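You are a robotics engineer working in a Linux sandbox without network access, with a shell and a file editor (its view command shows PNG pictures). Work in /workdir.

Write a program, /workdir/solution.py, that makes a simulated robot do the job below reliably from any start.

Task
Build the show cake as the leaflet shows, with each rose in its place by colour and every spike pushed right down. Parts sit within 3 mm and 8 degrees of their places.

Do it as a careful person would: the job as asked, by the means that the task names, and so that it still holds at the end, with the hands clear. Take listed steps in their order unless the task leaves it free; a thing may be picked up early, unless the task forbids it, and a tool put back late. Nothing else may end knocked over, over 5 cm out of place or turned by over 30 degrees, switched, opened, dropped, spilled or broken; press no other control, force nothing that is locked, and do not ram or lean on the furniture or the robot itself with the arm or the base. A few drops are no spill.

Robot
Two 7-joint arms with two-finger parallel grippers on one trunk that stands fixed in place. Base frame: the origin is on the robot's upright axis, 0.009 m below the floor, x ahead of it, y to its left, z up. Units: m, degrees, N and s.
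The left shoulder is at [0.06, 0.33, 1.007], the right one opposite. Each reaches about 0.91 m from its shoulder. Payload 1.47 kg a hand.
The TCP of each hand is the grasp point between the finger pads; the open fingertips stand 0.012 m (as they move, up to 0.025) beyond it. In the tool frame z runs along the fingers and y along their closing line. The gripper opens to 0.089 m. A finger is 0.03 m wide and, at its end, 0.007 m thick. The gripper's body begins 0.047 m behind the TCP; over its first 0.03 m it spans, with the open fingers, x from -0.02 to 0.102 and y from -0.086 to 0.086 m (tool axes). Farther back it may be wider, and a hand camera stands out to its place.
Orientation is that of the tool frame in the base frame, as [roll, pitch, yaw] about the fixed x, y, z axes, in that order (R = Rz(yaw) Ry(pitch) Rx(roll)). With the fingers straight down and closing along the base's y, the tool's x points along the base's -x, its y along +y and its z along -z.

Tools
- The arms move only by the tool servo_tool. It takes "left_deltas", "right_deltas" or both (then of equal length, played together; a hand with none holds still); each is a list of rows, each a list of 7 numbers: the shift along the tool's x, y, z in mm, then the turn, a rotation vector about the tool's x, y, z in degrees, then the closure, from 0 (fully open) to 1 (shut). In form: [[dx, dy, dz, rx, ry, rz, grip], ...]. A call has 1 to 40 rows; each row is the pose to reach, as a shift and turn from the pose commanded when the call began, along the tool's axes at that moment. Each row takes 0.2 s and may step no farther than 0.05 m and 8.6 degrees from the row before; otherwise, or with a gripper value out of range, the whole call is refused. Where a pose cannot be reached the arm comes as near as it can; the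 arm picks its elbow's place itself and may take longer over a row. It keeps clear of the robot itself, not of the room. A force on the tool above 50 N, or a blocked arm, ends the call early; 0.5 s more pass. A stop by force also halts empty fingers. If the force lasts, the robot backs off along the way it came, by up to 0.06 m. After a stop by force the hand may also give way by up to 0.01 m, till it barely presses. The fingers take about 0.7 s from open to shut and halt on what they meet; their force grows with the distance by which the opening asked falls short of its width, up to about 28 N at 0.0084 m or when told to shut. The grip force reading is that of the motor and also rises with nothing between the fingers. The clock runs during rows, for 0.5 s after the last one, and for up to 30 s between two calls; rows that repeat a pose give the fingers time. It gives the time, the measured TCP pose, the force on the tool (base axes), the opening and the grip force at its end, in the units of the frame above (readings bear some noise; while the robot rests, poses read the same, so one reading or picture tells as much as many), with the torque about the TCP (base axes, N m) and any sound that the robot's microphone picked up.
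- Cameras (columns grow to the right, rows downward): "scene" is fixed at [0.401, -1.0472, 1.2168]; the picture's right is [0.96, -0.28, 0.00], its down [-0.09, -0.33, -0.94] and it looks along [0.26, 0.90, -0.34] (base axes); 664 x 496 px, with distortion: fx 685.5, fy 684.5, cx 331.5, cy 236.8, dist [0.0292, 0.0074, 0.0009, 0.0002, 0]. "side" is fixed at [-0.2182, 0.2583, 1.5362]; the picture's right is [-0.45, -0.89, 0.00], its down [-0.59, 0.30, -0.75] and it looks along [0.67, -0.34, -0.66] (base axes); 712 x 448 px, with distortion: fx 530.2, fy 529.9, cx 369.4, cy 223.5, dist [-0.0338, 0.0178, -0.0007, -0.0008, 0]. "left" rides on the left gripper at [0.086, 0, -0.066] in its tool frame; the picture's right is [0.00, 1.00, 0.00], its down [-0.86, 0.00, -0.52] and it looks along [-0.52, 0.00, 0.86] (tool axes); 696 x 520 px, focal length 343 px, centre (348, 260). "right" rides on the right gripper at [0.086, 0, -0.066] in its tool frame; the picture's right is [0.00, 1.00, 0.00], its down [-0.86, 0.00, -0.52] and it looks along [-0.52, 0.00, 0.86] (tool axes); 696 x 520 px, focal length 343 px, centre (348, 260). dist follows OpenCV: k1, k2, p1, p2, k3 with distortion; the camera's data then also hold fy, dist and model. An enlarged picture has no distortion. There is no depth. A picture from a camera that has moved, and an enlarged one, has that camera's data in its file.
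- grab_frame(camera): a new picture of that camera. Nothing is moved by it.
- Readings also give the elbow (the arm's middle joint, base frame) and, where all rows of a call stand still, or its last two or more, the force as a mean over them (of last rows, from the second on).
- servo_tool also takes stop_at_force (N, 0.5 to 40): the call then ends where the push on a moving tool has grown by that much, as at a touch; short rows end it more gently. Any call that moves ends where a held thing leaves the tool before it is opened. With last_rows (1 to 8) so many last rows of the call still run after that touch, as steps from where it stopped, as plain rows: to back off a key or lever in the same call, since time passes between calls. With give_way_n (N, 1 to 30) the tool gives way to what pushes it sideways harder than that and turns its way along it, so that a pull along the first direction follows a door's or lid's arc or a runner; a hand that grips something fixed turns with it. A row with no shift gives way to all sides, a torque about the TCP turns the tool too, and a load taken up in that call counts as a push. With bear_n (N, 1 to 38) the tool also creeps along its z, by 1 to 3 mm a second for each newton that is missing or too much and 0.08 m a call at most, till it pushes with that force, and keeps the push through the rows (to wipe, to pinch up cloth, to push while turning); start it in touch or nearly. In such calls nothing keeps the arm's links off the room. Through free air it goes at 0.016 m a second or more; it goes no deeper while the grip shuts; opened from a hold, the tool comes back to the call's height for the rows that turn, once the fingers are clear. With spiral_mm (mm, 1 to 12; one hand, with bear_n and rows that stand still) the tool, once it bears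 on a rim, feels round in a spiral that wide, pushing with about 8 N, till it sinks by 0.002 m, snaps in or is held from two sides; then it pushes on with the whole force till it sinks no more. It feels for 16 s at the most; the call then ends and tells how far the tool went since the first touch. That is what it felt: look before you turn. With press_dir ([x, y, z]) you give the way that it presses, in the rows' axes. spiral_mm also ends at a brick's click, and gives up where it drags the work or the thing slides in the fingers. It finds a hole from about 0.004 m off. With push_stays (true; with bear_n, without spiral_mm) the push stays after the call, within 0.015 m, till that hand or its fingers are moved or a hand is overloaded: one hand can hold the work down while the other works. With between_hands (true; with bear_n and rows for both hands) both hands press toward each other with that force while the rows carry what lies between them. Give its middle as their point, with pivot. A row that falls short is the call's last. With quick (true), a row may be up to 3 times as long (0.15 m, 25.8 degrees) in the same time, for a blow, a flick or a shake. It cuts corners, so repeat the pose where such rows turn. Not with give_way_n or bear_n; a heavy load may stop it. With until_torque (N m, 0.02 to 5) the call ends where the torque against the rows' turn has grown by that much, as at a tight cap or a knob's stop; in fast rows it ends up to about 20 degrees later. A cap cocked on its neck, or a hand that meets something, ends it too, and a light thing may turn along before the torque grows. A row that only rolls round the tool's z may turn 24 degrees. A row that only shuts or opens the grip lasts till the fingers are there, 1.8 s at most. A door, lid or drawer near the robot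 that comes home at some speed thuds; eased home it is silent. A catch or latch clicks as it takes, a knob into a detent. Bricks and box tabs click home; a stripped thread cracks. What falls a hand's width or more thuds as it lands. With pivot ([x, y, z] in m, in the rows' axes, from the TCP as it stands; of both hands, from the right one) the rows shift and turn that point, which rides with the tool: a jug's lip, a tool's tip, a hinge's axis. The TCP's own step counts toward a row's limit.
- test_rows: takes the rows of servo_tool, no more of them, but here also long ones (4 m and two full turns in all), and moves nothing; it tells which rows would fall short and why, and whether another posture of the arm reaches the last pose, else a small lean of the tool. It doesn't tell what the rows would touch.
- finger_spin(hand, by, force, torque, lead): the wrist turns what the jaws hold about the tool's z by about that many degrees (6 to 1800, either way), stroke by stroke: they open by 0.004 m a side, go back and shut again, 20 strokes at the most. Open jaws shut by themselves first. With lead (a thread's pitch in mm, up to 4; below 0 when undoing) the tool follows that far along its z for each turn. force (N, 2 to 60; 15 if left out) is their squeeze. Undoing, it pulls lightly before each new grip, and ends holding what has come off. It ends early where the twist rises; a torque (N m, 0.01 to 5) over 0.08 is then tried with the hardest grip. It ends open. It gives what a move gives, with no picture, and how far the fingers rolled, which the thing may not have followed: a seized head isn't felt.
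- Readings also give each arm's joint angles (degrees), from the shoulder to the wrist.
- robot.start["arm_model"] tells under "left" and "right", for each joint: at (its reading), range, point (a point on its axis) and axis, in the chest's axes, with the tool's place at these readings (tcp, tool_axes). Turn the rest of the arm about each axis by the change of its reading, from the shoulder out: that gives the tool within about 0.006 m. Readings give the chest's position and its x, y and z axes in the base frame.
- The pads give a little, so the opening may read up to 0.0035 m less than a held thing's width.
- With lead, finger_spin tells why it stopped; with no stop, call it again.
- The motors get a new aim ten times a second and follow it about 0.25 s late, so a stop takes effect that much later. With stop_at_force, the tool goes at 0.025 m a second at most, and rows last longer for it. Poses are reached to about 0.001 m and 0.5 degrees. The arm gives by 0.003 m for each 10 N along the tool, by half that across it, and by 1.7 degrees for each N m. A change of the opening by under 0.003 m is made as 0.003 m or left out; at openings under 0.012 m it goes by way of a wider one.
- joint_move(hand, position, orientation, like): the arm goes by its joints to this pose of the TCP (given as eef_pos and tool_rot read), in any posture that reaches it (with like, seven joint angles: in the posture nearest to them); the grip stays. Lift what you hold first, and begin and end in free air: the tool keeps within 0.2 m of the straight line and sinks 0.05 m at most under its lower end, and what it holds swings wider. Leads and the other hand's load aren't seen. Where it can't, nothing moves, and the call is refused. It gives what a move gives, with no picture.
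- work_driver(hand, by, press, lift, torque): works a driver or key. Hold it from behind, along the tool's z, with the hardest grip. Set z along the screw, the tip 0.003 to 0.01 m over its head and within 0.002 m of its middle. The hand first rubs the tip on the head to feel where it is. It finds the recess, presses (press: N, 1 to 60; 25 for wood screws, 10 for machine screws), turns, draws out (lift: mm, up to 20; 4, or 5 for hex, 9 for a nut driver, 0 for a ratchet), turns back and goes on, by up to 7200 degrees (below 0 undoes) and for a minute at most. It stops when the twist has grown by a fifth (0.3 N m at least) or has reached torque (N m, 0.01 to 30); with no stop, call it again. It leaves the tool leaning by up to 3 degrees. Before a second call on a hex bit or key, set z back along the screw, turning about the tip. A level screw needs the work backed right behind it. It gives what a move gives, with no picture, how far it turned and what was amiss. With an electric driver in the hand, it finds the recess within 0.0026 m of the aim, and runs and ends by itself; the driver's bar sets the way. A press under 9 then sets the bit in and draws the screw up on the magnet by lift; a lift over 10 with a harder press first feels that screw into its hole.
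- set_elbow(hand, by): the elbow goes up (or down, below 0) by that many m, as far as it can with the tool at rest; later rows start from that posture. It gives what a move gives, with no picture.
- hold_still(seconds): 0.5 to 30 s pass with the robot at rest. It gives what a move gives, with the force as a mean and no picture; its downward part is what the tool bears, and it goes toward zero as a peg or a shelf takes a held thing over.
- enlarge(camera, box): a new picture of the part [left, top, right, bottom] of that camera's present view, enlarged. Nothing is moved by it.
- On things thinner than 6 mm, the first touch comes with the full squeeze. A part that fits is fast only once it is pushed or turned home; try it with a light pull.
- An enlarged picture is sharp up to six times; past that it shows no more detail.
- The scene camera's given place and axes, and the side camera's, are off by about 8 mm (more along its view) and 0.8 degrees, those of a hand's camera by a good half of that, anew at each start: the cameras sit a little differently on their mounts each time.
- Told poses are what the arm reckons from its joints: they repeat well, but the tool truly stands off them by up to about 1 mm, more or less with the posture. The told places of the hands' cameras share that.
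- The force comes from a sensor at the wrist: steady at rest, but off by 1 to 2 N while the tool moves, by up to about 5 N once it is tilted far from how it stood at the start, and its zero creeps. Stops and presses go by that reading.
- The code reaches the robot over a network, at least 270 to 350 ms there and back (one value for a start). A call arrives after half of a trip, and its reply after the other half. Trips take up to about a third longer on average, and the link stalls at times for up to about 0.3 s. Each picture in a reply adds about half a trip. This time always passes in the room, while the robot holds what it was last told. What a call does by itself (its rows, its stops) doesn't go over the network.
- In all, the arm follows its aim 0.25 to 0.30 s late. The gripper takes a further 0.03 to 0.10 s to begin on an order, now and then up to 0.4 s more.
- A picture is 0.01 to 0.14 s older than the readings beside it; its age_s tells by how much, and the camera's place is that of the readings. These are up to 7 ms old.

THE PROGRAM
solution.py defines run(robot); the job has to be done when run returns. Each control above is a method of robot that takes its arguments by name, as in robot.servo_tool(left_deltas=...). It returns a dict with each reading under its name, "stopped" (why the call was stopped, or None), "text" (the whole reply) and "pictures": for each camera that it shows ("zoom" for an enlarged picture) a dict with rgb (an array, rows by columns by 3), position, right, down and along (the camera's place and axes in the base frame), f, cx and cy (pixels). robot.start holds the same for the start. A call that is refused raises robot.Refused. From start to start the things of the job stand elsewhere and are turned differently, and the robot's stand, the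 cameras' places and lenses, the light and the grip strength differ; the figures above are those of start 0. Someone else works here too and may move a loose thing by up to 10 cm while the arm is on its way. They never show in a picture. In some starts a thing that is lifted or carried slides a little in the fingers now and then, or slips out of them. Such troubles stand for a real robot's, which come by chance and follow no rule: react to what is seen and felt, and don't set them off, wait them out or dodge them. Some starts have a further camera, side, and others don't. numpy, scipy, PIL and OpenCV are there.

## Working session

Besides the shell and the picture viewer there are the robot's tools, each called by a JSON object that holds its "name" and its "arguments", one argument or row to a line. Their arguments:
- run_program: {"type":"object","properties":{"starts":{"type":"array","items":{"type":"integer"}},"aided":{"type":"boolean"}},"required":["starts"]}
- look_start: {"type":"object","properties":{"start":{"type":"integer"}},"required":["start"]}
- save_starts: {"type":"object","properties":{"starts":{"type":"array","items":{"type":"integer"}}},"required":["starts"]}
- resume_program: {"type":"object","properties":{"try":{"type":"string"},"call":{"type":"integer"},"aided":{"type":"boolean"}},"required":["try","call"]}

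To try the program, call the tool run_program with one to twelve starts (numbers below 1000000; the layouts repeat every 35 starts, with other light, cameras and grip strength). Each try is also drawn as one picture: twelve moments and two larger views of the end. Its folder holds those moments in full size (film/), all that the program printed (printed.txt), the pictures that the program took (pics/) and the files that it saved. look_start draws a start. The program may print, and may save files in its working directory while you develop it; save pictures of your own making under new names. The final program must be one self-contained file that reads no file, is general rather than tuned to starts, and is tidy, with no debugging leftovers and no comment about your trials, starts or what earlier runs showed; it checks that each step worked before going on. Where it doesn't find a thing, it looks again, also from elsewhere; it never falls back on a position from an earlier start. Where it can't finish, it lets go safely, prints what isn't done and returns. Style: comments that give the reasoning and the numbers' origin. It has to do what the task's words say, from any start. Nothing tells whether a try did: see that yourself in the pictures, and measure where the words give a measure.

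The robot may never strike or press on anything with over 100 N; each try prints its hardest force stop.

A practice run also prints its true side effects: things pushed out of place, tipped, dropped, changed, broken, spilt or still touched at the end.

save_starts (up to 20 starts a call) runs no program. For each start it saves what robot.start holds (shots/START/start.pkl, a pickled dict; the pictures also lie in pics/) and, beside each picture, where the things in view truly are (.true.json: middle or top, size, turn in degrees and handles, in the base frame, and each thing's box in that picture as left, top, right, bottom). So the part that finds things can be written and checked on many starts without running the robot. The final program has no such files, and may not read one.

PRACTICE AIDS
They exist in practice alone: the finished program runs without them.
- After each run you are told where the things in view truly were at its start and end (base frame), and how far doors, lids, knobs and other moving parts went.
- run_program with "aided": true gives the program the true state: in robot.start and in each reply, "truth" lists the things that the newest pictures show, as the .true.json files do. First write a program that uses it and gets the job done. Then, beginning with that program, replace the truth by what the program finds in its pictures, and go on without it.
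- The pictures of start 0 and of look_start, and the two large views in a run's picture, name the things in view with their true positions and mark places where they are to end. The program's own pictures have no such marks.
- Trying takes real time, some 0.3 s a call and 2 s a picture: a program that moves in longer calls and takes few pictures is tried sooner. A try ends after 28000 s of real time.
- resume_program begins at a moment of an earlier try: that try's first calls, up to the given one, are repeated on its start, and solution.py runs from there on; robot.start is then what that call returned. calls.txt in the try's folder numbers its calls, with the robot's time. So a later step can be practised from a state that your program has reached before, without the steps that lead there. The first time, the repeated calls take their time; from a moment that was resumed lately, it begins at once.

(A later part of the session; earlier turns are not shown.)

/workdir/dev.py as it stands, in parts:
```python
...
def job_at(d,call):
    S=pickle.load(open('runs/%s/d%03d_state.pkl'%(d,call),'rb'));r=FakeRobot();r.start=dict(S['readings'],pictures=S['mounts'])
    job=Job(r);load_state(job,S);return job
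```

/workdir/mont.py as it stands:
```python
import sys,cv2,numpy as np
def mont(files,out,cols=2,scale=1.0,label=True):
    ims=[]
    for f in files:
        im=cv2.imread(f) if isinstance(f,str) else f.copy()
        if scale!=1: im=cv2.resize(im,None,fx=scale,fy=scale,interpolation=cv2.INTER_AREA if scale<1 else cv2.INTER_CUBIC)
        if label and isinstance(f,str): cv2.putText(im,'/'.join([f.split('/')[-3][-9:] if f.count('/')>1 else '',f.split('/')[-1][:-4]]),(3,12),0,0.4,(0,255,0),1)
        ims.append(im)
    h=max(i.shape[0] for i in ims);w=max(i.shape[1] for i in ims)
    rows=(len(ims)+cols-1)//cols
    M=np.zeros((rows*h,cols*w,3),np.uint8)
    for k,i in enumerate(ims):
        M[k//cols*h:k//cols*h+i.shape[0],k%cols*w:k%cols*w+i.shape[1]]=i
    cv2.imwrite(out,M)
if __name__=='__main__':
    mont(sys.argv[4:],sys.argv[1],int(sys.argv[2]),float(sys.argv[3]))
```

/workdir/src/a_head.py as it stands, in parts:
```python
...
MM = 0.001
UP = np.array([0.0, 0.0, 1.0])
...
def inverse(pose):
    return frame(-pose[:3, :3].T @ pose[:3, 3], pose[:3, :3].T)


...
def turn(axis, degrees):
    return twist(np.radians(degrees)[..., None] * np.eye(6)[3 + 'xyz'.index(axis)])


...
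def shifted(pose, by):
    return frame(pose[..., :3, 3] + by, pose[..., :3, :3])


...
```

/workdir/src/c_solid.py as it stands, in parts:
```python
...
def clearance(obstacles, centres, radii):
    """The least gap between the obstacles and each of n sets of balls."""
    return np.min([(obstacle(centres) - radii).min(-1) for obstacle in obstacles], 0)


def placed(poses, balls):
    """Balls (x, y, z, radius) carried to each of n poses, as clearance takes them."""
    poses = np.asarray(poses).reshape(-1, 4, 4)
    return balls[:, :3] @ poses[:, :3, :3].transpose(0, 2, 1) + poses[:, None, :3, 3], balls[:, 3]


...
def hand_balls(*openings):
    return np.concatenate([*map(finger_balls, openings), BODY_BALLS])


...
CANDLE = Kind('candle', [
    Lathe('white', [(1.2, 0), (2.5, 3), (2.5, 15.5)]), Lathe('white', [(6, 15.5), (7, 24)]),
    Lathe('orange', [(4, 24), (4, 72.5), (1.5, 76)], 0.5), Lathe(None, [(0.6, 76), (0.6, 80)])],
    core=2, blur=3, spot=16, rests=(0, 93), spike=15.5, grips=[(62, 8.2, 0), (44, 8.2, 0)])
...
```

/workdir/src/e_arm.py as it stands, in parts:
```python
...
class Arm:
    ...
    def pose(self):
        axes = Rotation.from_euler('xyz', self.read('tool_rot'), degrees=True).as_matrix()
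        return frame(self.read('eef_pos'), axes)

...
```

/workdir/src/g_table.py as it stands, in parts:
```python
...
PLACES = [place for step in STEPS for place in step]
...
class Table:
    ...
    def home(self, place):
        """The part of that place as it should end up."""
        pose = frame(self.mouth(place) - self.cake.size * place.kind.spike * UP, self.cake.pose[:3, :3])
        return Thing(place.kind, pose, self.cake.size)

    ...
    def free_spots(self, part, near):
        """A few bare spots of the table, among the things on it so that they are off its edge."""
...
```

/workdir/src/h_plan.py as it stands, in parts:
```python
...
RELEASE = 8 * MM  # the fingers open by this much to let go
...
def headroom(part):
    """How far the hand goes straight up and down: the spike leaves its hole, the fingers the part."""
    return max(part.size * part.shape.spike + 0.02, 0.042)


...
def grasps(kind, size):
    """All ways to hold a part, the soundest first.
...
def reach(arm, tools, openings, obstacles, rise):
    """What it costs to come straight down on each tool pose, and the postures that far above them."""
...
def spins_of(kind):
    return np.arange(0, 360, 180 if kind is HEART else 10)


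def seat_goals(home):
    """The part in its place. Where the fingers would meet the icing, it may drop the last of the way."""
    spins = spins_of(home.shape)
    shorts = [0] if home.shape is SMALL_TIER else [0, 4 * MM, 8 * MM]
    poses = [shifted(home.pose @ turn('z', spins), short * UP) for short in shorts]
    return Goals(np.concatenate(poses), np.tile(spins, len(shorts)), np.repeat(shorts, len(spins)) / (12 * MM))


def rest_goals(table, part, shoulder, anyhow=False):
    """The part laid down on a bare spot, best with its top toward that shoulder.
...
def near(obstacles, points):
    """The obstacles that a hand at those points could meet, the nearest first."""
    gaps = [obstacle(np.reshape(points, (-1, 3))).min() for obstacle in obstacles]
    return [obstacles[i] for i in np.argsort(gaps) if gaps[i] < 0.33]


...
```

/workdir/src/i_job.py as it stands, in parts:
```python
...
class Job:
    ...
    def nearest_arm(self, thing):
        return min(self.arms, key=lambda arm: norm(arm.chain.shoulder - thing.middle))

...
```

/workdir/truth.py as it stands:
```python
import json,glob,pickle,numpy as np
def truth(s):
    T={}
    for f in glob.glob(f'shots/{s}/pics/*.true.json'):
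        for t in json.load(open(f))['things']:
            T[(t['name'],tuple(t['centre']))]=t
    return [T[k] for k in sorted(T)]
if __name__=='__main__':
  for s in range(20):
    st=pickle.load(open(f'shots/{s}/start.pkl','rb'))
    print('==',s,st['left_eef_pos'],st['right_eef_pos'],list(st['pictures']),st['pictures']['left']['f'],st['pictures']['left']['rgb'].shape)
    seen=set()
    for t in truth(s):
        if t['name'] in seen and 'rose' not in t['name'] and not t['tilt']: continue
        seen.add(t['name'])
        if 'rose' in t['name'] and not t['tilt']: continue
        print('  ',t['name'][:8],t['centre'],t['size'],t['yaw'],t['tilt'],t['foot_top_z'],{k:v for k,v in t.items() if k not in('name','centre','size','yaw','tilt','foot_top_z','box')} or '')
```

```bash
cd /workdir && cat exp/dbg.py dev.py lg.sh crop.py resume.sh build.sh; ls runs
```

```text
import pickle, time
np.set_printoptions(precision=3,suppress=True,linewidth=250)
LOG=None;COUNT=[0];T0=time.time()
def fmt(x):
    if isinstance(x,(float,np.floating)): return '%.2f'%x
    if isinstance(x,np.ndarray): return '['+' '.join(('%.3f' if abs(x).max()<1.3 and len(x)==3 and x[2]>.65 and x[0]>.15 else '%.1f')%v for v in x.ravel())+']'
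    if isinstance(x,tuple): return '('+' '.join(map(fmt,x))+')'
    return str(x)
def trace(*a):
    global LOG
    if LOG is None: LOG=open('log.txt','w')
    print(*map(fmt,a),file=LOG,flush=True)
def trace_call(arm,name,args,reply):
    COUNT[0]+=1
    if name in('enlarge','grab_frame'): return
    trace('      #%d'%COUNT[0],'t%d/%d'%(arm.readings['time'],time.time()-T0),arm.side[0],name[:5],arm.pose[:3,3],'lean%d'%angle(arm.pose[:3,2],-UP),'w%.1f'%(arm.opening/MM),arm.read('ft_force'),('STOP '+reply['stopped'][:70]) if reply['stopped'] else '')
def trace_plan(name,p,part):
    if not p: return trace('plan',name,'NONE',part.middle,part.tilt)
    g=inverse(p.grasp.pose)
    trace('plan',name,p.arm.side,part.middle,'tilt%d'%part.tilt,'cost',p.cost,'beta%d'%np.degrees(np.arctan2(g[0,2],-g[2,2])),'lean%d'%angle(p.tool[:3,2],-UP),'open',p.opening/MM)
def plain(x):
    if isinstance(x,View):
        return ('VIEW',dict(rgb=cv2.imencode('.png',x.rgb,[cv2.IMWRITE_PNG_COMPRESSION,1])[1],f=x.f,centre=x.centre,told=x.told,pose=x.pose,lens=x.lens,icing=x.arm.icing,side=x.arm.side,hands=[(round(2*abs(h.shape.pieces[0].corners[:,1]).min()/MM),h.pose) for h in x.hands]))
    if isinstance(x,Thing): return ('THING',x.shape.name if isinstance(x.shape,Kind) else [p.corners for p in x.shape.pieces],x.pose,x.size)
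    if isinstance(x,dict):return {k:plain(v) for k,v in x.items()}
    if isinstance(x,(list,tuple)):return [plain(v) for v in x]
    return x
def trace_dump(name,**k): pickle.dump(plain(k),open('d%03d_%s.pkl'%(COUNT[0],name),'wb'))
def overlay(v,things,others=()):
    im=np.ascontiguousarray(v.rgb[...,::-1])
    for t in things:
        if not isinstance(t.shape,Kind):
            for p in t.shape.pieces: cv2.polylines(im,[cv2.convexHull(np.clip(v.project(t.at(p.corners)),-9e3,9e3).astype(np.int32))],1,(255,0,0))
            continue
        for p in v.project(Outline(v,[t],[x for x in others if x is not t]).points): cv2.circle(im,tuple(map(int,(p*16).round())),14 if v.lens=='wide' else 28,(0,255,0),-1,cv2.LINE_AA,4)
    return im
def trace_fit(name,views,things,others,*more):
    if name!='survey':
        trace(name,'@%d'%COUNT[0],things[-1].shape.name,*[(lambda a:'%s:%.2f/%d'%(v.arm.side[0],*a))(agreement(things[:1],[v],[o for o in others if o is not things[0]])) for v in views],*more)
        trace_dump(name,views=views,things=things,others=others)
    for i,v in enumerate(views): cv2.imwrite('o%03d_%s%d.jpg'%(COUNT[0],name,i),overlay(v,things,others))
STATE=None
def trace_state(job):
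    T=job.table;trace('state @%d'%COUNT[0])
    trace_dump('state',arms=[dict(mount_error=a.mount_error,icing=a.icing,closure=a.closure,held=a.held,held_width=a.held_width) for a in job.arms],
       table=dict(cake=T.cake,loose=T.loose,leaflet=T.leaflet,print_marks=T.print_marks),seated={p.name:t for p,t in T.seated.items()},count=COUNT[0],
       readings={k:v for k,v in job.left.readings.items() if k!='pictures'},mounts={a.side:dict(a.robot.start['pictures'][a.side],rgb=np.zeros(a.robot.start['pictures'][a.side]['rgb'].shape[:2]+(0,),np.uint8)) for a in job.arms})
def load_state(job,S):
    K={k.name:k for k in (PINK_ROSE,RED_ROSE,YELLOW_ROSE,PILLAR,CANDLE,HEART,SMALL_TIER,LARGE_TIER,BLOCK,RACK)}
    def un(x):
        if isinstance(x,tuple) and x and x[0]=='THING': return Thing(K[x[1]] if isinstance(x[1],str) else Shape([Piece(None,c/MM) for c in x[1]]),x[2],x[3])
        if isinstance(x,dict):return {k:un(v) for k,v in x.items()}
        if isinstance(x,list):return [un(v) for v in x]
        return x
    S=un(S)
    for a,d in zip(job.arms,S['arms']): a.__dict__.update(d)
    job.table.__dict__.update(S['table']);job.table.unseen=[];job.table.seated={p:S['seated'][p.name] for p in PLACES if p.name in S['seated']};COUNT[0]=S['count']
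def trace_resume(job):
    if STATE:
        import base64;load_state(job,pickle.loads(base64.b64decode(STATE)))
import glob,os,sys,json,types
for _f in sorted(glob.glob('/workdir/src/[a-z]_*.py')): exec(compile(open(_f).read(),_f,'exec'))
exec(open('/workdir/exp/dbg.py').read())
from mont import mont
from truth import truth
def trace(*a): print(*[round(float(x),4) if isinstance(x,(float,np.floating)) else x for x in a])
class FakeArm:
    def __init__(s,err=None): s.mount_error=np.eye(4) if err is None else err; s.icing={'wide':np.array([150.,162,165]),'zoom':np.array([150.,162,165])}
KINDS={k.name:k for k in (PINK_ROSE,RED_ROSE,YELLOW_ROSE,PILLAR,CANDLE,HEART,SMALL_TIER,LARGE_TIER,BLOCK,RACK)}
def unplain(x):
    if isinstance(x,tuple) and x and x[0]=='VIEW':
        d=dict(x[1]);v=View.__new__(View);pose=d.pop('pose');v.__dict__.update(d);v.rgb=cv2.imdecode(v.rgb,1)
        v.extent=np.array(v.rgb.shape[1::-1]);v.shift=np.zeros(3);v.arm=FakeArm(inverse(v.told)@pose)
        if 'icing' in d: v.arm.icing=d['icing'];v.hands=[Thing(hand_shape(o),p) for o,p in d['hands']]
        else: v.lens='zoom' if 'side' not in d and v.f>500 else 'wide';v.hands=[Thing(hand_shape(round(v.opening/MM)),v.tool)]
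        return v
    if isinstance(x,tuple) and x and x[0]=='THING': return Thing(KINDS[x[1]] if isinstance(x[1],str) else Shape([Piece(None,c/MM) for c in x[1]]),x[2],x[3])
    if isinstance(x,dict):return {k:unplain(v) for k,v in x.items()}
    if isinstance(x,list):return [unplain(v) for v in x]
    return x
def data(d,f='data'):
    D=unplain(pickle.load(open(f'{d}/{f}.pkl','rb')))
    if isinstance(D,dict) and 'err' in D:
        ic=apply(D['pose'],ring(.04,range(0,360,20),.087*D['s']))
        for side in('left','right'):
            for lens,V in(('zoom',D['cal'][side]),('wide',[v for v in D['survey'] if v.side==side])):
                c=np.median(np.concatenate([sample(v.rgb,v.project(ic))[v.shows(ic)&~hidden(ic,v.eye,v.hands)] for v in V]),0)
                for v in V: v.lens=lens;v.arm.icing[lens]=c
    return D
def bgr(v): return np.ascontiguousarray(v.rgb[...,::-1])
def draw(v,things,others=(),scale=1,im=None,col=(0,255,0)):
    if im is None: im=cv2.resize(bgr(v),None,fx=scale,fy=scale,interpolation=cv2.INTER_CUBIC)
    for t in things:
        if not any(p.colour for p in t.shape.pieces):
            for p in t.shape.pieces: cv2.polylines(im,[cv2.convexHull(np.clip(v.project(t.at(p.corners))*scale,-9e3,9e3).astype(np.int32))],1,(255,0,0))
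            continue
        o=Outline(v,[t],[x for x in others if x is not t])
        for p in (v.project(o.points)+.5)*scale-.5: cv2.circle(im,tuple((p*16).round().astype(int)),14,col,-1,cv2.LINE_AA,4)
    return im
def true_things(n,s):
    out=[];T=truth(n%35);tb=[t for t in T if 'large' in t['name']][0]['foot_top_z'][0]
    for t in T:
        k=[k for nm,k in KINDS.items() if all(w in t['name'] for w in nm.split())][0]
        th=Thing(k,level([*t['centre'],t['yaw']])@frame(-s*k.middle),s);th.true=t;out.append(th)
    return out
class FakeRobot:
    class Refused(Exception): pass
def arms_for(n,table):
    r=FakeRobot();r.start=pickle.load(open(f'/workdir/shots/{n%35}/start.pkl','rb'));rd=dict(r.start)
    L,R=Arm(r,'left',rd,table),Arm(r,'right',rd,table);L.other,R.other=R,L
    return L,R
def gdesc(p,part):
    if not p: return 'NONE'
    g=p.grasp.pose;return '%s %.1f b%d lean%d'%(p.arm.side[0],p.cost,round(angle(g[:3,2],-UP)),angle(p.tool[:3,2],-UP))
def surveys(pat='*'):
    """(label, n, views, cake, seated dict)"""
    for f in sorted(glob.glob(f'runs/{pat}/data.pkl')+glob.glob(f'runs/{pat}/d*_survey.pkl')):
        d,b=os.path.split(f);n=int(d.split('start')[1])
        if int(d.split('/')[1][:3])<8: continue
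        D=data(d,b[:-4])
        if 'survey' in D:
            if D['survey']: yield d[5:],n,D['survey'],Thing(LARGE_TIER,D['pose'],D['s']),{}
        elif 'cake' in D: yield d[5:]+'/'+b[:4],n,D['views'],D['cake'],{[p for p in PLACES if p.name==nm][0]:t for nm,t in zip(D['places'],D['seated'])}
def holders(n,cake):
    s=cake.size;TT=true_things(n,s);out=[]
    cd=[t for t in TT if t.shape is CANDLE];m=np.mean([t.middle for t in cd],0)
    if len(cd)==4: out.append(Thing(BLOCK,level([*m[:2],cake.pose[2,3],cd[0].true['yaw']])@frame((0,-.055*s,0)),s))
    cd=[t for t in TT if t.shape in(PILLAR,HEART)];m=np.mean([t.middle for t in cd],0)
    if len(cd)==5: out.append(Thing(RACK,level([*m[:2],cake.pose[2,3],cd[0].true['yaw']]),s))
    return out
def job_at(d,call):
    S=pickle.load(open('runs/%s/d%03d_state.pkl'%(d,call),'rb'));r=FakeRobot();r.start=dict(S['readings'],pictures=S['mounts'])
    job=Job(r);load_state(job,S);return job
# usage: sh lg.sh RUN [extra exclude]
grep -v "^      #\|^   spot\|^   redness\|anchor\|above\|^found\|^state\|^last\|slid?\|${2:-zzzz}" runs/$1/log.txt | cut -c1-150 | uniq
# python3 crop.py out run:call_name ...  -> crops round the first thing, raw and overlay
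from dev import *
ims=[]
for a in sys.argv[1:]:
    r,f=a.split(':');D=data('runs/'+r,'d'+f);t=D['things'][-1]
    for v in D['views']:
        c=v.project(t.middle);h=t.shape.radius*1.45*v.pixels_per_metre(t.middle);k=220/h
        im=draw(v,[t],D['others'],scale=k);im=draw(v,[o for o in D['others'] if o.shape in (SMALL_TIER,LARGE_TIER)],D['others']+[t],scale=k,im=im,col=(255,0,255))
        ims.append(cv2.warpAffine(im,np.float32([[1,0,220-c[0]*k],[0,1,220-c[1]*k]]),(440,440)))
while len(ims)%3: ims.append(ims[0]*0)
cv2.imwrite('v/a.jpg',np.vstack([np.hstack(ims[i:i+3]) for i in range(0,len(ims),3)]))
# usage: sh resume.sh 010_start0 123
sh build.sh; echo "STATE='$(base64 -w0 runs/$1/d$2_state.pkl)'" >> solution.py
cat src/[a-z]_*.py exp/dbg.py > solution.py; python3 -c "import ast;ast.parse(open('solution.py').read())"; d=old/b$(date +%d%H%M%S); mkdir -p $d; cp src/*.py $d; date
002_start0
003_start0
004_start0
005_start0
005_start15
006_start12
007_start47
008_start1
008_start11
008_start13
008_start17
008_start18
008_start19
008_start2
008_start3
008_start4
008_start6
008_start8
008_start9
009_start0
009_start4
010_start0
010_start17
010_start19
010_start9
011_start0
012_start0
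013_start0
013_start11
013_start17
013_start19
013_start6
013_start9
```

```bash
cd /workdir && sh lg.sh 013_start0 | tail -60; ls runs/013_start0/*state.pkl | tr '\n' ' '
```

```text
inspect @272 pillar l:0.34/161 l:0.57/143 [-0.4 0.4 -0.2] 0.57 1.19
inspect @274 pillar l:0.34/161 l:0.58/143 l:0.90/162 [-0.4 0.5 -0.1] 0.57 0.88
plan pillar 4 left [0.630 0.319 0.794] tilt0 cost 0.00 beta0 lean0 open 32.68
held @288 pillar l:0.55/163 r:0.74/111 [0.1 -0.3 0.1] 0.40
   depth 25.79 of 27.22 [0.3 -0.0] [-1.2 -1.0 1.9]
check @296 pillar l:0.70/138 r:0.70/162 [-0.5 0.2 0.4] 0.66 0.00
inspect @303 pillar l:0.90/159 l:0.86/164 [-0.3 0.3 -0.3] 0.37 0.37
plan pillar 3 left [0.597 0.357 0.794] tilt0 cost 0.00 beta0 lean0 open 32.68
held @317 pillar l:0.67/163 r:0.89/105 [-0.4 0.5 -0.1] 0.39
   depth 26.23 of 27.22 [0.2 -0.5] [0.600 0.100 1.000]
lost @325 pillar r:0.51/94
check @327 pillar l:0.79/137 r:0.66/176 [-0.2 0.4 0.4] 0.24 -0.00
inspect @332 small tier l:0.74/463 l:0.68/442 [-0.5 -0.2 -3.6] 0.24 0.45
plan the small tier left [0.414 0.265 0.786] tilt0 cost 0.10 beta0 lean0 open 29.35
held @346 small tier l:0.79/367 r:0.49/335 [-0.8 -0.7 -0.5] 0.23
   depth 9.87 of 10.08 [-0.1 0.0] [0.4 -0.1 -1.2]
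check @353 small tier l:0.75/455 r:0.53/424 [-0.1 0.4 -0.9] 0.94 0.20
inspect @360 heart l:0.93/157 l:0.89/154 [0.0 -0.2 -1.1] 1.87 0.17
plan the heart left [0.563 0.394 0.789] tilt0 cost 0.00 beta0 lean0 open 15.03
held @374 heart l:0.94/128 r:0.85/126 [-1.8 -0.9 0.6] 0.41
   depth 21.37 of 23.18 [-0.3 -0.6] [0.1 0.8 3.1]
check @383 heart r:0.88/160 r:0.93/159 [0.339 0.036 1.084] 0.44 1.28
inspect @389 candle r:0.77/119 r:0.86/136 [1.2 0.1 -1.8] 2.25 0.60
plan candle 2 right [0.674 -0.224 0.796] tilt0 cost 0.18 beta0 lean0 open 19.27
held @403 candle r:0.72/89 l:0.82/95 [-1.6 -0.1 1.0] 0.16
   depth 15.55 of 16.63 [-0.0 0.6] [-0.3 0.4 2.7]
check @416 candle l:0.86/130 l:0.82/33 [1.5 0.1 -0.6] 2.10 -0.02
inspect @423 candle r:0.90/136 r:0.87/115 [0.4 0.3 -1.7] 2.18 0.23
plan candle 1 right [0.689 -0.273 0.796] tilt0 cost 0.69 beta0 lean0 open 19.27
held @437 candle r:0.67/31 l:0.79/102 [-0.9 -0.1 0.7] 0.60
   depth 12.74 of 16.63 [0.7 0.2] [-1.1 -0.4 4.0]
check @449 candle l:0.77/67 l:0.85/149 [0.4 -1.1 2.5] 1.38 0.00
pressed [-0.6 1.9 -5.0]
check @462 candle r:0.57/61 l:0.88/125 [0.8 -0.9 -1.2] 1.48 -0.00
inspect @468 candle r:0.87/136 r:0.80/136 [0.9 0.6 -1.6] 2.74 0.39
plan candle 3 right [0.704 -0.321 0.797] tilt0 cost 0.69 beta0 lean0 open 19.27
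SETBACK the right arm finds no clear way
inspect @488 candle r:0.88/137 r:0.86/137 [0.5 0.1 -1.3] 2.48 0.23
plan candle 3 right [0.718 -0.369 0.797] tilt0 cost 0.69 beta0 lean0 open 19.27
SETBACK the right arm finds no clear way
inspect @508 candle l:0.13/176 l:0.68/180 [-10.2 6.1 -15.2] 45.00 73.69
inspect @510 candle l:0.20/175 l:0.34/170 l:0.66/128 [-6.6 2.1 -17.2] 45.00 79.08
inspect @514 candle l:0.22/173 l:0.33/170 l:0.68/133 l:0.12/172 [-7.0 1.5 -17.6] 45.00 80.64
SETBACK the candle is not where it was seen
cake 0.63
leaflet [0.668 0.243 0.739] 377 276.01 646.68 59.33
inspect @554 candle r:0.83/156 r:0.89/172 [-0.7 -0.0 -0.7] 94.18 94.47
plan candle 3 left [0.501 -0.184 0.744] tilt94 cost 3.18 beta-36 lean58 open 19.27
held @571 candle l:0.85/90 r:0.75/152 [-1.0 -2.1 1.5] 0.97
   depth 15.87 of 16.63 [-0.2 0.4] [-0.1 0.2 3.0]
check @580 candle r:0.89/115 r:0.54/63 [0.6 1.2 -0.6] 0.31 0.00
inspect @588 candle l:0.91/133 l:0.79/175 [0.5 -0.1 -0.1] 93.97 94.20
plan candle 4 right [0.498 0.237 0.745] tilt94 cost 2.89 beta-36 lean58 open 19.27
held @605 candle r:0.83/52 l:0.42/85 [-1.7 0.2 1.0] 0.53
   depth 0.16 of 16.63 [-0.0 0.9] [-0.5 -0.2 0.8]
held @611 candle r:0.54/94 l:0.46/88 [0.2 -0.1 0.1] 1.13
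   depth 12.38 of 16.63 [0.0 0.2] [-2.1 -1.4 4.4]
check @621 candle l:0.80/45 l:0.86/80 [-1.5 0.1 2.9] 1.48 0.00
pressed [0.5 -0.7 -5.3]
check @631 candle l:0.76/105 r:0.86/128 [-0.5 0.2 -1.0] 0.52 -0.00
runs/013_start0/d000_state.pkl runs/013_start0/d099_state.pkl runs/013_start0/d129_state.pkl runs/013_start0/d155_state.pkl runs/013_start0/d182_state.pkl runs/013_start0/d208_state.pkl runs/013_start0/d236_state.pkl runs/013_start0/d265_state.pkl runs/013_start0/d296_state.pkl runs/013_start0/d327_state.pkl runs/013_start0/d353_state.pkl runs/013_start0/d383_state.pkl runs/013_start0/d416_state.pkl runs/013_start0/d462_state.pkl runs/013_start0/d476_state.pkl runs/013_start0/d496_state.pkl runs/013_start0/d514_state.pkl runs/013_start0/d580_state.pkl 
```

```bash
cd /workdir && sh lg.sh 013_start19 | tail -40; ls runs/013_start19/*state.pkl | tr '\n' ' '
```

```text
plan candle 4 NONE [0.528 -0.352 0.728] 94.21
plan relay NONE [0.528 -0.352 0.728] 94.21
SETBACK no hand can take the part for candle 4
cake 0.65
leaflet [0.667 -0.070 0.723] 656 188.33 590.37 27.97
inspect @793 candle r:0.71/157 r:0.67/153 [-0.4 0.7 -0.8] 93.66 94.23
plan candle 4 NONE [0.528 -0.352 0.728] 94.23
plan relay NONE [0.528 -0.352 0.728] 94.23
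SETBACK no hand can take the part for candle 4
cake 0.63
leaflet [0.667 -0.070 0.723] 659 188.34 590.19 28.15
inspect @834 candle r:0.69/162 r:0.66/152 [-1.1 0.7 0.2] 95.64 94.19
plan candle 4 NONE [0.528 -0.351 0.728] 94.19
plan relay NONE [0.528 -0.351 0.728] 94.19
SETBACK no hand can take the part for candle 4
cake 0.61
leaflet [0.667 -0.070 0.723] 661 188.34 590.13 28.21
inspect @874 candle r:0.64/153 r:0.70/162 [-0.4 -0.1 0.7] 95.40 94.17
plan candle 4 NONE [0.528 -0.352 0.728] 94.17
plan relay NONE [0.528 -0.352 0.728] 94.17
SETBACK no hand can take the part for candle 4
cake 0.60
cake moved? [-0.0 0.0 0.0 -0.0] 0.63
leaflet [0.667 -0.070 0.723] 669 188.34 589.78 28.56
inspect @915 candle r:0.68/153 r:0.70/162 [-0.0 0.5 -0.3] 94.91 94.11
plan candle 4 NONE [0.528 -0.351 0.728] 94.11
plan relay NONE [0.528 -0.351 0.728] 94.11
SETBACK no hand can take the part for candle 4
cake 0.63
leaflet [0.667 -0.070 0.723] 702 188.44 590.72 27.72
inspect @957 candle r:0.66/165 r:0.84/153 [-0.6 0.1 -1.0] 93.80 93.87
plan candle 4 NONE [0.528 -0.352 0.728] 93.87
plan relay NONE [0.528 -0.352 0.728] 93.87
SETBACK no hand can take the part for candle 4
cake 0.66
leaflet [0.667 -0.070 0.723] 719 188.49 589.70 28.79
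inspect @998 candle r:0.69/157 r:0.69/152 [-0.4 0.6 0.0] 94.29 94.23
plan candle 4 NONE [0.528 -0.351 0.728] 94.23
plan relay NONE [0.528 -0.351 0.728] 94.23
SETBACK no hand can take the part for candle 4
runs/013_start19/d000_state.pkl runs/013_start19/d097_state.pkl runs/013_start19/d124_state.pkl runs/013_start19/d156_state.pkl runs/013_start19/d184_state.pkl runs/013_start19/d211_state.pkl runs/013_start19/d242_state.pkl runs/013_start19/d271_state.pkl runs/013_start19/d301_state.pkl runs/013_start19/d331_state.pkl runs/013_start19/d369_state.pkl runs/013_start19/d401_state.pkl runs/013_start19/d431_state.pkl runs/013_start19/d462_state.pkl runs/013_start19/d476_state.pkl runs/013_start19/d496_state.pkl runs/013_start19/d509_state.pkl runs/013_start19/d577_state.pkl runs/013_start19/d587_state.pkl runs/013_start19/d628_state.pkl runs/013_start19/d669_state.pkl runs/013_start19/d710_state.pkl runs/013_start19/d751_state.pkl runs/013_start19/d793_state.pkl runs/013_start19/d834_state.pkl runs/013_start19/d874_state.pkl runs/013_start19/d915_state.pkl runs/013_start19/d957_state.pkl 
```

```bash
cd /workdir && cat > t4.py <<'E'
from dev import *
job=job_at('013_start0',476);T=job.table;arm=job.right
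print(arm.held and arm.held.pose, arm.opening)
place=[p for p in PLACES if p.name=='candle 3'][0]
goals=seat_goals(T.home(place))
tools = goals.poses @ inverse(arm.held.pose)
obstacles = near(T.obstacles(), tools[:, :3, 3])
costs, postures = reach(arm, tools, (arm.opening, arm.opening + RELEASE), obstacles, headroom(arm.held))
print(costs[costs<np.inf],goals.spins[costs<np.inf])
balls=hand_balls(arm.opening,arm.opening+RELEASE)
g=np.min([clearance(obstacles,*placed(shifted(tools,h*UP),balls)) for h in np.linspace(0,.042,4)],0)
print((g/MM).reshape(3,-1).round(1))
E
timeout 500 python3 t4.py; sed -n '/^state @462/,/^state @476/p' runs/013_start0/log.txt
```

```text
[[-1.     0.003  0.     0.008]
 [ 0.003  1.    -0.003  0.001]
 [-0.    -0.003 -1.     0.073]
 [ 0.     0.     0.     1.   ]] 0.0084
[0.435 0.438 0.401] [180 180 180]
[[ -0.7  -2.3  -5.9  -8.  -11.1 -11.8 -11.5  -9.8 -11.3 -11.1  -8.2  -6.7  -4.7  -3.1  -2.1  -1.4  -0.4   0.7   2.    0.9  -0.2  -1.   -1.8  -3.   -4.6  -6.5  -7.9 -10.7 -11.2 -10.3 -10.9 -12.5 -11.4  -8.8  -6.9  -3.3]
 [ -0.7  -2.3  -5.9  -7.8  -8.6  -8.8  -8.6  -8.6  -8.8  -7.9  -7.5  -6.4  -4.6  -2.6  -2.1  -1.3  -0.4   0.7   2.    0.9  -0.1  -1.   -1.7  -2.6  -4.6  -5.8  -7.3  -7.7  -8.3  -9.1  -8.7  -9.5  -9.4  -7.8  -6.9  -3.3]
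 [ -0.7  -2.3  -5.9  -7.   -8.6  -8.8  -8.1  -8.6  -8.8  -6.1  -5.1  -6.2  -4.6  -2.5  -1.9  -1.1  -0.2   1.    2.3   1.1   0.1  -0.8  -1.4  -2.6  -4.6  -5.6  -5.3  -5.8  -8.3  -9.1  -7.4  -9.5  -9.4  -7.   -6.9  -3.3]]
state @462
      #463 t897/717 r joint [0.438 -0.547 1.152] lean9 w0.0 [-0.5 -0.2 0.3] 
      #464 t900/718 l joint [0.436 0.548 1.151] lean10 w14.0 [0.5 0.6 0.1] 
      #465 t903/720 r joint [0.639 -0.319 0.928] lean32 w0.0 [-0.8 0.3 0.1] 
      #467 t906/723 r joint [0.705 -0.261 0.930] lean31 w0.0 [-0.4 0.2 0.3] 
inspect @468 candle r:0.87/136 r:0.80/136 [0.9 0.6 -1.6] 2.74 0.39
plan candle 3 right [0.704 -0.321 0.797] tilt0 cost 0.69 beta0 lean0 open 19.27
      #469 t913/731 r servo [0.705 -0.261 0.930] lean31 w18.8 [-0.3 0.3 0.3] 
      #470 t916/733 r joint [0.696 -0.321 0.882] lean0 w18.8 [-0.8 0.1 0.4] 
      #471 t917/733 r joint [0.696 -0.322 0.871] lean0 w18.8 [-0.5 0.1 0.4] 
last @472 candle r:0.82/107 [0.2 -0.4 0.0]
      #473 t919/735 r servo [0.696 -0.321 0.862] lean0 w18.8 [-0.5 -0.1 0.3] 
      #474 t922/736 r servo [0.696 -0.321 0.828] lean0 w18.8 [-0.6 0.0 0.5] 
      #475 t925/737 r servo [0.697 -0.321 0.829] lean0 w8.4 [-0.4 -0.2 0.3] 
      #476 t927/739 r servo [0.697 -0.322 0.870] lean0 w8.4 [-0.2 -0.1 0.3] 
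SETBACK the right arm finds no clear way
state @476
```

```bash
cd /workdir && sh lg.sh 013_start19 | sed -n '/^check @401/,/^inspect @628/p'; ls runs/013_start19/o587* runs/013_start19/o628*; grep -h "refused" runs/013_start*/printed.txt | sort | uniq -c
```

```text
check @401 heart r:0.94/176 r:0.85/138 [-0.0 -0.4 1.1] 0.44 -0.34
inspect @406 candle r:0.70/133 r:0.80/130 [0.6 0.9 -2.0] 2.80 0.27
plan candle 2 right [0.507 -0.442 0.778] tilt0 cost 0.00 beta0 lean0 open 18.93
held @420 candle r:0.62/85 l:0.83/82 [-0.0 -1.1 2.5] 0.22
   depth 14.59 of 15.99 [0.2 0.3] [1.0 -1.1 2.3]
check @431 candle l:0.79/42 l:0.68/14 [0.3 0.2 -0.3] 2.14 -0.00
inspect @437 candle r:0.79/133 r:0.74/130 [0.5 0.1 -1.5] 3.26 0.25
plan candle 1 right [0.504 -0.491 0.778] tilt0 cost 0.78 beta0 lean0 open 18.93
held @451 candle r:0.61/45 l:0.37/94 [-0.4 -0.9 2.2] 0.41
   depth 15.12 of 15.99 [0.1 -0.0] [0.1 -0.7 2.5]
check @462 candle l:0.60/56 l:0.78/130 [-0.4 -0.5 -0.2] 1.10 -0.00
inspect @468 candle r:0.74/112 r:0.80/110 [0.4 0.2 -0.4] 2.99 0.33
plan candle 3 right [0.502 -0.539 0.778] tilt0 cost 0.78 beta0 lean0 open 18.93
SETBACK the right arm finds no clear way
inspect @488 candle r:0.76/128 r:0.82/128 [0.1 -0.0 -0.2] 2.72 0.35
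plan candle 3 right [0.499 -0.588 0.778] tilt0 cost 0.78 beta0 lean0 open 18.93
SETBACK the right arm finds no clear way
inspect @507 candle r:0.09/133 r:0.66/132 [-0.7 -3.1 -7.8] 29.91 9.45
inspect @509 candle r:0.09/133 r:0.66/132 r:0.09/157 [-0.8 -3.0 -8.0] 29.91 9.34
SETBACK the candle is not where it was seen
cake 0.66
leaflet [0.667 -0.070 0.723] 436 189.40 583.81 35.59
inspect @550 candle l:0.73/156 l:0.80/160 [-0.9 0.0 -0.3] 92.83 94.12
plan candle 3 right [0.516 0.043 0.729] tilt94 cost 3.27 beta-36 lean58 open 18.93
held @565 candle r:0.86/29 l:0.75/48 [-0.0 -2.7 1.1] 0.64
   depth 15.58 of 15.99 [-0.3 0.6] [0.200 -0.600 1.000]
check @577 candle l:0.81/90 l:0.74/115 [-0.1 1.7 1.4] 1.20 0.00
inspect @587 candle r:0.68/152 r:0.72/162 [-0.1 0.7 -0.1] 94.79 94.21
plan candle 4 NONE [0.528 -0.352 0.728] 94.21
plan relay NONE [0.528 -0.352 0.728] 94.21
SETBACK no hand can take the part for candle 4
cake 0.61
leaflet [0.667 -0.070 0.723] 449 188.60 582.14 36.45
inspect @628 candle r:0.68/152 r:0.67/162 [-0.6 0.5 0.3] 95.71 94.16
runs/013_start19/o587_inspect0.jpg
runs/013_start19/o587_inspect1.jpg
runs/013_start19/o628_inspect0.jpg
runs/013_start19/o628_inspect1.jpg
     24 Setback: joint_move was refused: it found no way there; nothing moved.
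```

```bash
cd /workdir && cat mont.py rep.py; python3 -c "
from mont import mont
import glob,cv2
ims=[cv2.imread(f) for f in sorted(glob.glob('runs/013_start19/o628*'))]
import numpy as np
cv2.imwrite('v/a.jpg',np.hstack([cv2.resize(i,(600,450)) for i in ims]))"
```

```text
import sys,cv2,numpy as np
def mont(files,out,cols=2,scale=1.0,label=True):
    ims=[]
    for f in files:
        im=cv2.imread(f) if isinstance(f,str) else f.copy()
        if scale!=1: im=cv2.resize(im,None,fx=scale,fy=scale,interpolation=cv2.INTER_AREA if scale<1 else cv2.INTER_CUBIC)
        if label and isinstance(f,str): cv2.putText(im,'/'.join([f.split('/')[-3][-9:] if f.count('/')>1 else '',f.split('/')[-1][:-4]]),(3,12),0,0.4,(0,255,0),1)
        ims.append(im)
    h=max(i.shape[0] for i in ims);w=max(i.shape[1] for i in ims)
    rows=(len(ims)+cols-1)//cols
    M=np.zeros((rows*h,cols*w,3),np.uint8)
    for k,i in enumerate(ims):
        M[k//cols*h:k//cols*h+i.shape[0],k%cols*w:k%cols*w+i.shape[1]]=i
    cv2.imwrite(out,M)
if __name__=='__main__':
    mont(sys.argv[4:],sys.argv[1],int(sys.argv[2]),float(sys.argv[3]))
def rep(f,a,b,cnt=1):
    s=open(f).read(); assert s.count(a)>=1,('missing',a[:60]); assert cnt!=1 or s.count(a)==1,('many',a[:60]); open(f,'w').write(s.replace(a,b))
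def between(f,a,b,new):
    s=open(f).read(); i=s.index(a); j=s.index(b,i+1) if b else len(s); open(f,'w').write(s[:i]+new+s[j:])
```

View /workdir/v/a.jpg

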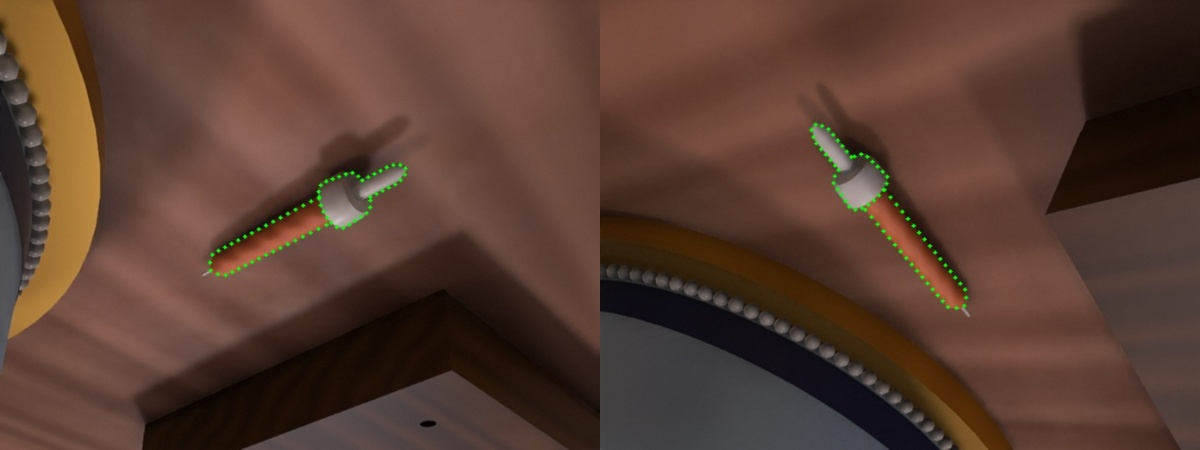

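```bash
cd /workdir && cat > t4.py <<'E'
from dev import *
job=job_at('013_start19',628);T=job.table
part=[p for p in T.loose if p.shape is CANDLE][0]
print(part.pose,[ (t.shape.name,t.middle) for t in T.loose],T.cake.middle,T.height,part.foot)
sh=job.nearest_arm(T.cake).chain.shoulder
print(T.free_spots(part,sh))
goals=rest_goals(T,part,sh);obs=T.obstacles(part)
here=near(obs,part.middle);there=near(obs,goals.poses[:,:3,3])
for g in grasps(CANDLE,part.size):
  for arm in job.arms:
    tools=part.pose@turn('z',spins_of(CANDLE))@g.pose
    c,_=reach(arm,tools,(g.width,g.width+.011),here,.042)
    if c.min()<np.inf:
        l=reach(arm,goals.poses@g.pose,(g.width,g.width+.008),there,.042)[0]+goals.costs
        gi=inverse(g.pose)
        print(arm.side[0],'%.2f'%g.cost,'b%d'%np.degrees(np.arctan2(gi[0,2],-gi[2,2])),'%.2f %.2f'%(c.min(),l.min()),end=' | ')
E
timeout 500 python3 t4.py
```

```text
[[-0.06  -0.072 -0.996  0.567]
 [-0.998  0.004  0.06  -0.354]
 [ 0.     0.997 -0.073  0.731]
 [ 0.     0.     0.     1.   ]] [('candle', array([ 0.528, -0.352,  0.728])), ('block', array([ 0.454, -0.513,  0.739])), ('rack', array([0.688, 0.063, 0.739]))] [ 0.439 -0.182  0.765] 0.7233870271231663 0.7223417640567126
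[array([0.519, 0.038, 0.728]), array([ 0.579, -0.002,  0.728]), array([0.569, 0.078, 0.728])]
```

```bash
cd /workdir && sh lg.sh 013_start9 | tail -42; ls runs/013_start9/*state.pkl | tr '\n' ' '
```

```text
calibration [578.4 21.4 732.6] [-84.9 1.0] 0.32 142 [1.2 0.4 -0.3 0.5 -1.3 0.1] [-1.1 -0.0 1.7 -0.8 1.1 -0.0]
cake 0.89
leaflet [0.799 0.056 0.733] 263 174.82 560.70 44.12
inspect @75 yellow rose r:0.73/100 r:0.82/146 [-5.4 -7.6 9.5] 2.57 59.09
plan rose 3 (yellow rose) right [0.504 -0.517 0.743] tilt59 cost 1.44 beta-11 lean47 open 41.85
held @90 yellow rose r:0.75/138 l:0.74/94 [0.2 -0.5 -0.1] 0.96
   depth 12.35 of 12.91 [0.0 0.1] [-0.1 -0.1 0.2]
check @97 yellow rose r:0.76/120 l:0.82/115 [0.3 -0.3 -1.6] 0.16 -0.00
inspect @102 pink rose r:0.62/118 r:0.61/120 [-1.3 -0.3 -2.4] 0.27 3.85
plan rose 5 (pink rose) right [0.558 -0.266 0.768] tilt0 cost 0.66 beta0 lean0 open 41.85
held @116 pink rose r:0.63/144 l:0.68/57 [0.1 -0.2 -0.7] 0.65
   depth 17.14 of 16.91 [0.1 -0.1] [0.0 -0.2 0.1]
check @123 pink rose r:0.66/121 l:0.63/115 [-0.4 -0.1 -0.1] 0.07 -0.00
inspect @128 red rose r:0.65/120 r:0.62/121 [1.5 0.3 -3.3] 3.96 2.54
plan rose 4 (red rose) right [0.558 -0.329 0.767] tilt0 cost 0.77 beta0 lean0 open 41.85
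held @143 red rose r:0.65/136 l:0.65/57 [-0.4 0.5 0.3] 0.74
   depth 20.92 of 21.91 [0.3 0.4] [-0.2 -0.1 2.2]
check @150 red rose r:0.65/120 l:0.70/115 [-0.6 -0.1 -0.9] 0.16 0.00
inspect @158 pink rose r:0.65/146 r:0.70/155 [-0.1 0.2 0.3] 61.29 60.97
plan rose 1 (pink rose) left [0.443 -0.299 0.744] tilt60 cost 1.46 beta-11 lean48 open 41.85
SETBACK the fingers met something over the pink rose
cake 0.79
leaflet [0.799 0.056 0.733] 324 173.32 555.36 47.96
inspect @206 pink rose r:0.68/142 r:0.58/127 [-0.2 0.7 1.8] 60.30 61.69
plan rose 1 (pink rose) left [0.443 -0.299 0.744] tilt61 cost 1.63 beta35 lean25 open 41.85
held @222 pink rose l:0.72/89 r:0.69/68 [-0.3 -0.5 -0.1] 0.31
   depth 13.14 of 12.91 [-0.1 -0.5] [-0.2 -0.6 -0.8]
check @229 pink rose l:0.76/101 r:0.58/122 [-0.0 -0.4 0.4] 0.09 -0.00
inspect @235 red rose r:0.66/166 r:0.63/167 [0.1 -0.6 2.3] 178.27 178.03
plan rose 2 (red rose) NONE [0.391 -0.134 0.754] 178.03
plan relay left [0.391 -0.134 0.754] tilt178 cost 5.71 beta-120 lean58 open 41.85
SETBACK the left arm finds no clear way
runs/013_start9/d000_state.pkl runs/013_start9/d097_state.pkl runs/013_start9/d123_state.pkl runs/013_start9/d150_state.pkl runs/013_start9/d166_state.pkl runs/013_start9/d229_state.pkl runs/013_start9/d244_state.pkl 
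```

```bash
cd /workdir && sh lg.sh 013_start17 | head -64
```

```text
calibration [503.5 -262.0 720.7] [-103.5 1.0] 0.38 131 [0.0 0.2 0.1 -0.3 1.3 0.2] [-1.4 1.2 -1.3 -1.1 -0.6 -0.1]
cake 0.82
leaflet [0.738 -0.211 0.721] 251 145.03 529.17 45.86
inspect @77 red rose r:0.62/112 r:0.86/97 [-5.0 7.6 1.7] 1.23 56.63
plan rose 4 (red rose) right [0.450 -0.606 0.759] tilt56 cost 2.60 beta23 lean33 open 41.20
held @91 red rose r:0.72/97 l:0.32/51 [0.6 -0.4 -0.5] 0.58
   depth 12.44 of 12.48 [-0.6 -1.2] [0.0 0.6 0.0]
check @98 red rose r:0.73/97 l:0.63/113 [0.2 -1.1 2.3] 0.22 -0.00
pressed [0.8 0.7 7.6]
check @107 red rose r:0.53/118 l:0.63/115 [1.5 -1.7 1.3] 0.19 -0.00
inspect @112 pink rose r:0.54/128 r:0.80/94 [-8.4 5.9 3.2] 2.20 61.31
plan rose 5 (pink rose) right [0.435 -0.547 0.760] tilt61 cost 2.37 beta59 lean1 open 41.20
lost @125 pink rose r:0.24/33
held @129 pink rose l:0.00/12 l:0.00/12 [-0.1 -0.0 -0.3] 0.31
SETBACK the pink rose cannot be made out in the fingers
inspect @145 yellow rose r:0.63/130 r:0.67/129 [-0.4 0.6 1.5] 58.03 61.18
plan rose 3 (yellow rose) right [0.275 -0.634 0.731] tilt61 cost 1.70 beta23 lean37 open 41.20
held @161 yellow rose r:0.81/87 l:0.84/73 [0.0 0.6 -2.2] 0.93
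   depth 11.84 of 12.48 [0.1 0.6] [0.4 0.6 0.1]
check @168 yellow rose r:0.91/97 l:0.80/113 [0.2 -0.4 -1.0] 0.19 0.00
inspect @174 pink rose r:0.41/122 r:0.59/141 [-7.3 -39.4 -16.7] 61.51 22.33
inspect @177 pink rose r:0.82/154 r:0.65/160 r:0.68/165 [-3.4 -31.6 -9.1] 61.51 89.92
plan rose 5 (pink rose) right [0.380 -0.104 0.736] tilt89 cost 3.67 beta-84 lean11 open 41.20
lost @190 pink rose r:0.57/16
held @195 pink rose l:0.72/81 l:0.71/85 [0.3 0.3 -0.4] 0.36
   depth 16.17 of 16.48 [-0.4 0.1] [0.7 1.1 -0.1]
check @204 pink rose l:0.70/114 l:0.65/119 [0.2 -0.4 -0.6] 0.12 0.00
inspect @212 red rose r:0.79/158 r:0.81/146 [0.2 0.8 1.9] 62.62 59.78
plan rose 2 (red rose) left [0.318 -0.403 0.731] tilt59 cost 2.02 beta35 lean24 open 41.20
lost @226 red rose l:0.19/45
held @230 red rose r:0.64/24 r:0.74/108 [1.5 0.8 -2.0] 4.76
   depth 16.44 of 16.48 [0.2 -0.0] [-2.5 0.0 0.5]
check @237 red rose l:0.76/99 r:0.70/112 [-0.1 -0.1 -0.5] 0.12 0.00
inspect @245 pink rose r:0.69/143 r:0.70/162 [-0.6 0.4 1.0] 64.41 60.28
plan rose 1 (pink rose) right [0.268 -0.588 0.732] tilt60 cost 1.55 beta0 lean60 open 41.20
lost @261 pink rose l:0.58/76
held @265 pink rose r:0.66/130 l:0.58/22 [-0.1 -0.6 0.2] 0.31
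   depth 16.20 of 16.48 [0.1 -0.0] [0.7 0.1 0.1]
check @272 pink rose r:0.67/116 l:0.69/112 [1.0 0.0 -0.6] 0.08 -0.00
inspect @277 pillar r:0.88/141 r:0.88/131 [0.4 -0.9 -0.2] 0.59 0.84
plan pillar 1 right [0.636 -0.073 0.777] tilt0 cost 0.00 beta0 lean0 open 33.01
held @291 pillar r:0.70/175 l:0.11/139 [0.3 -0.2 -1.0] 0.39
   depth 27.02 of 27.62 [-0.0 -0.1] [0.4 0.5 0.1]
check @298 pillar r:0.78/134 l:0.36/182 [0.2 -0.4 -0.3] 1.58 0.00
inspect @305 pillar r:0.91/170 r:0.86/167 [-0.0 -1.0 -0.7] 0.47 0.47
plan pillar 2 right [0.642 -0.022 0.777] tilt0 cost 0.00 beta0 lean0 open 33.01
held @319 pillar r:0.70/176 l:0.82/114 [-1.3 0.6 -0.4] 0.13
   depth 26.54 of 27.62 [0.4 -0.2] [0.2 0.6 2.2]
check @327 pillar r:0.84/135 l:0.78/180 [0.1 -0.2 0.2] 0.32 0.00
inspect @332 pillar l:0.80/168 l:0.91/170 [-0.1 -0.3 -0.6] 0.55 0.17
plan pillar 4 right [0.648 0.029 0.777] tilt0 cost 0.09 beta0 lean0 open 33.01
held @347 pillar r:0.70/173 l:0.77/110 [-0.4 -0.5 -0.4] 0.44
   depth 27.06 of 27.62 [0.3 0.0] [0.1 0.8 0.9]
check @355 pillar r:0.80/135 l:0.55/178 [0.4 0.1 -0.0] 0.82 0.00
inspect @360 pillar l:0.69/164 l:0.88/165 [0.2 0.1 -0.8] 0.50 0.14
plan pillar 3 left [0.654 0.081 0.777] tilt0 cost 0.03 beta0 lean0 open 33.01
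held @375 pillar l:0.79/164 r:0.53/113 [-0.6 -0.7 -0.6] 0.25
   depth 27.09 of 27.62 [0.1 -0.7] [0.4 0.2 1.4]
check @383 pillar l:0.82/138 r:0.62/178 [-0.3 -0.3 -0.1] 0.03 0.00
inspect @390 small tier l:0.75/422 l:0.75/439 [-0.1 0.1 -2.9] 0.46 0.27
plan the small tier right [0.459 0.060 0.768] tilt0 cost 0.10 beta0 lean0 open 29.63
lost @402 small tier r:0.52/104
held @408 small tier l:0.68/352 l:0.67/375 [2.2 -0.9 -3.6] 2.36
   depth 7.63 of 10.21 [0.5 0.9] [-0.6 1.5 3.0]
```

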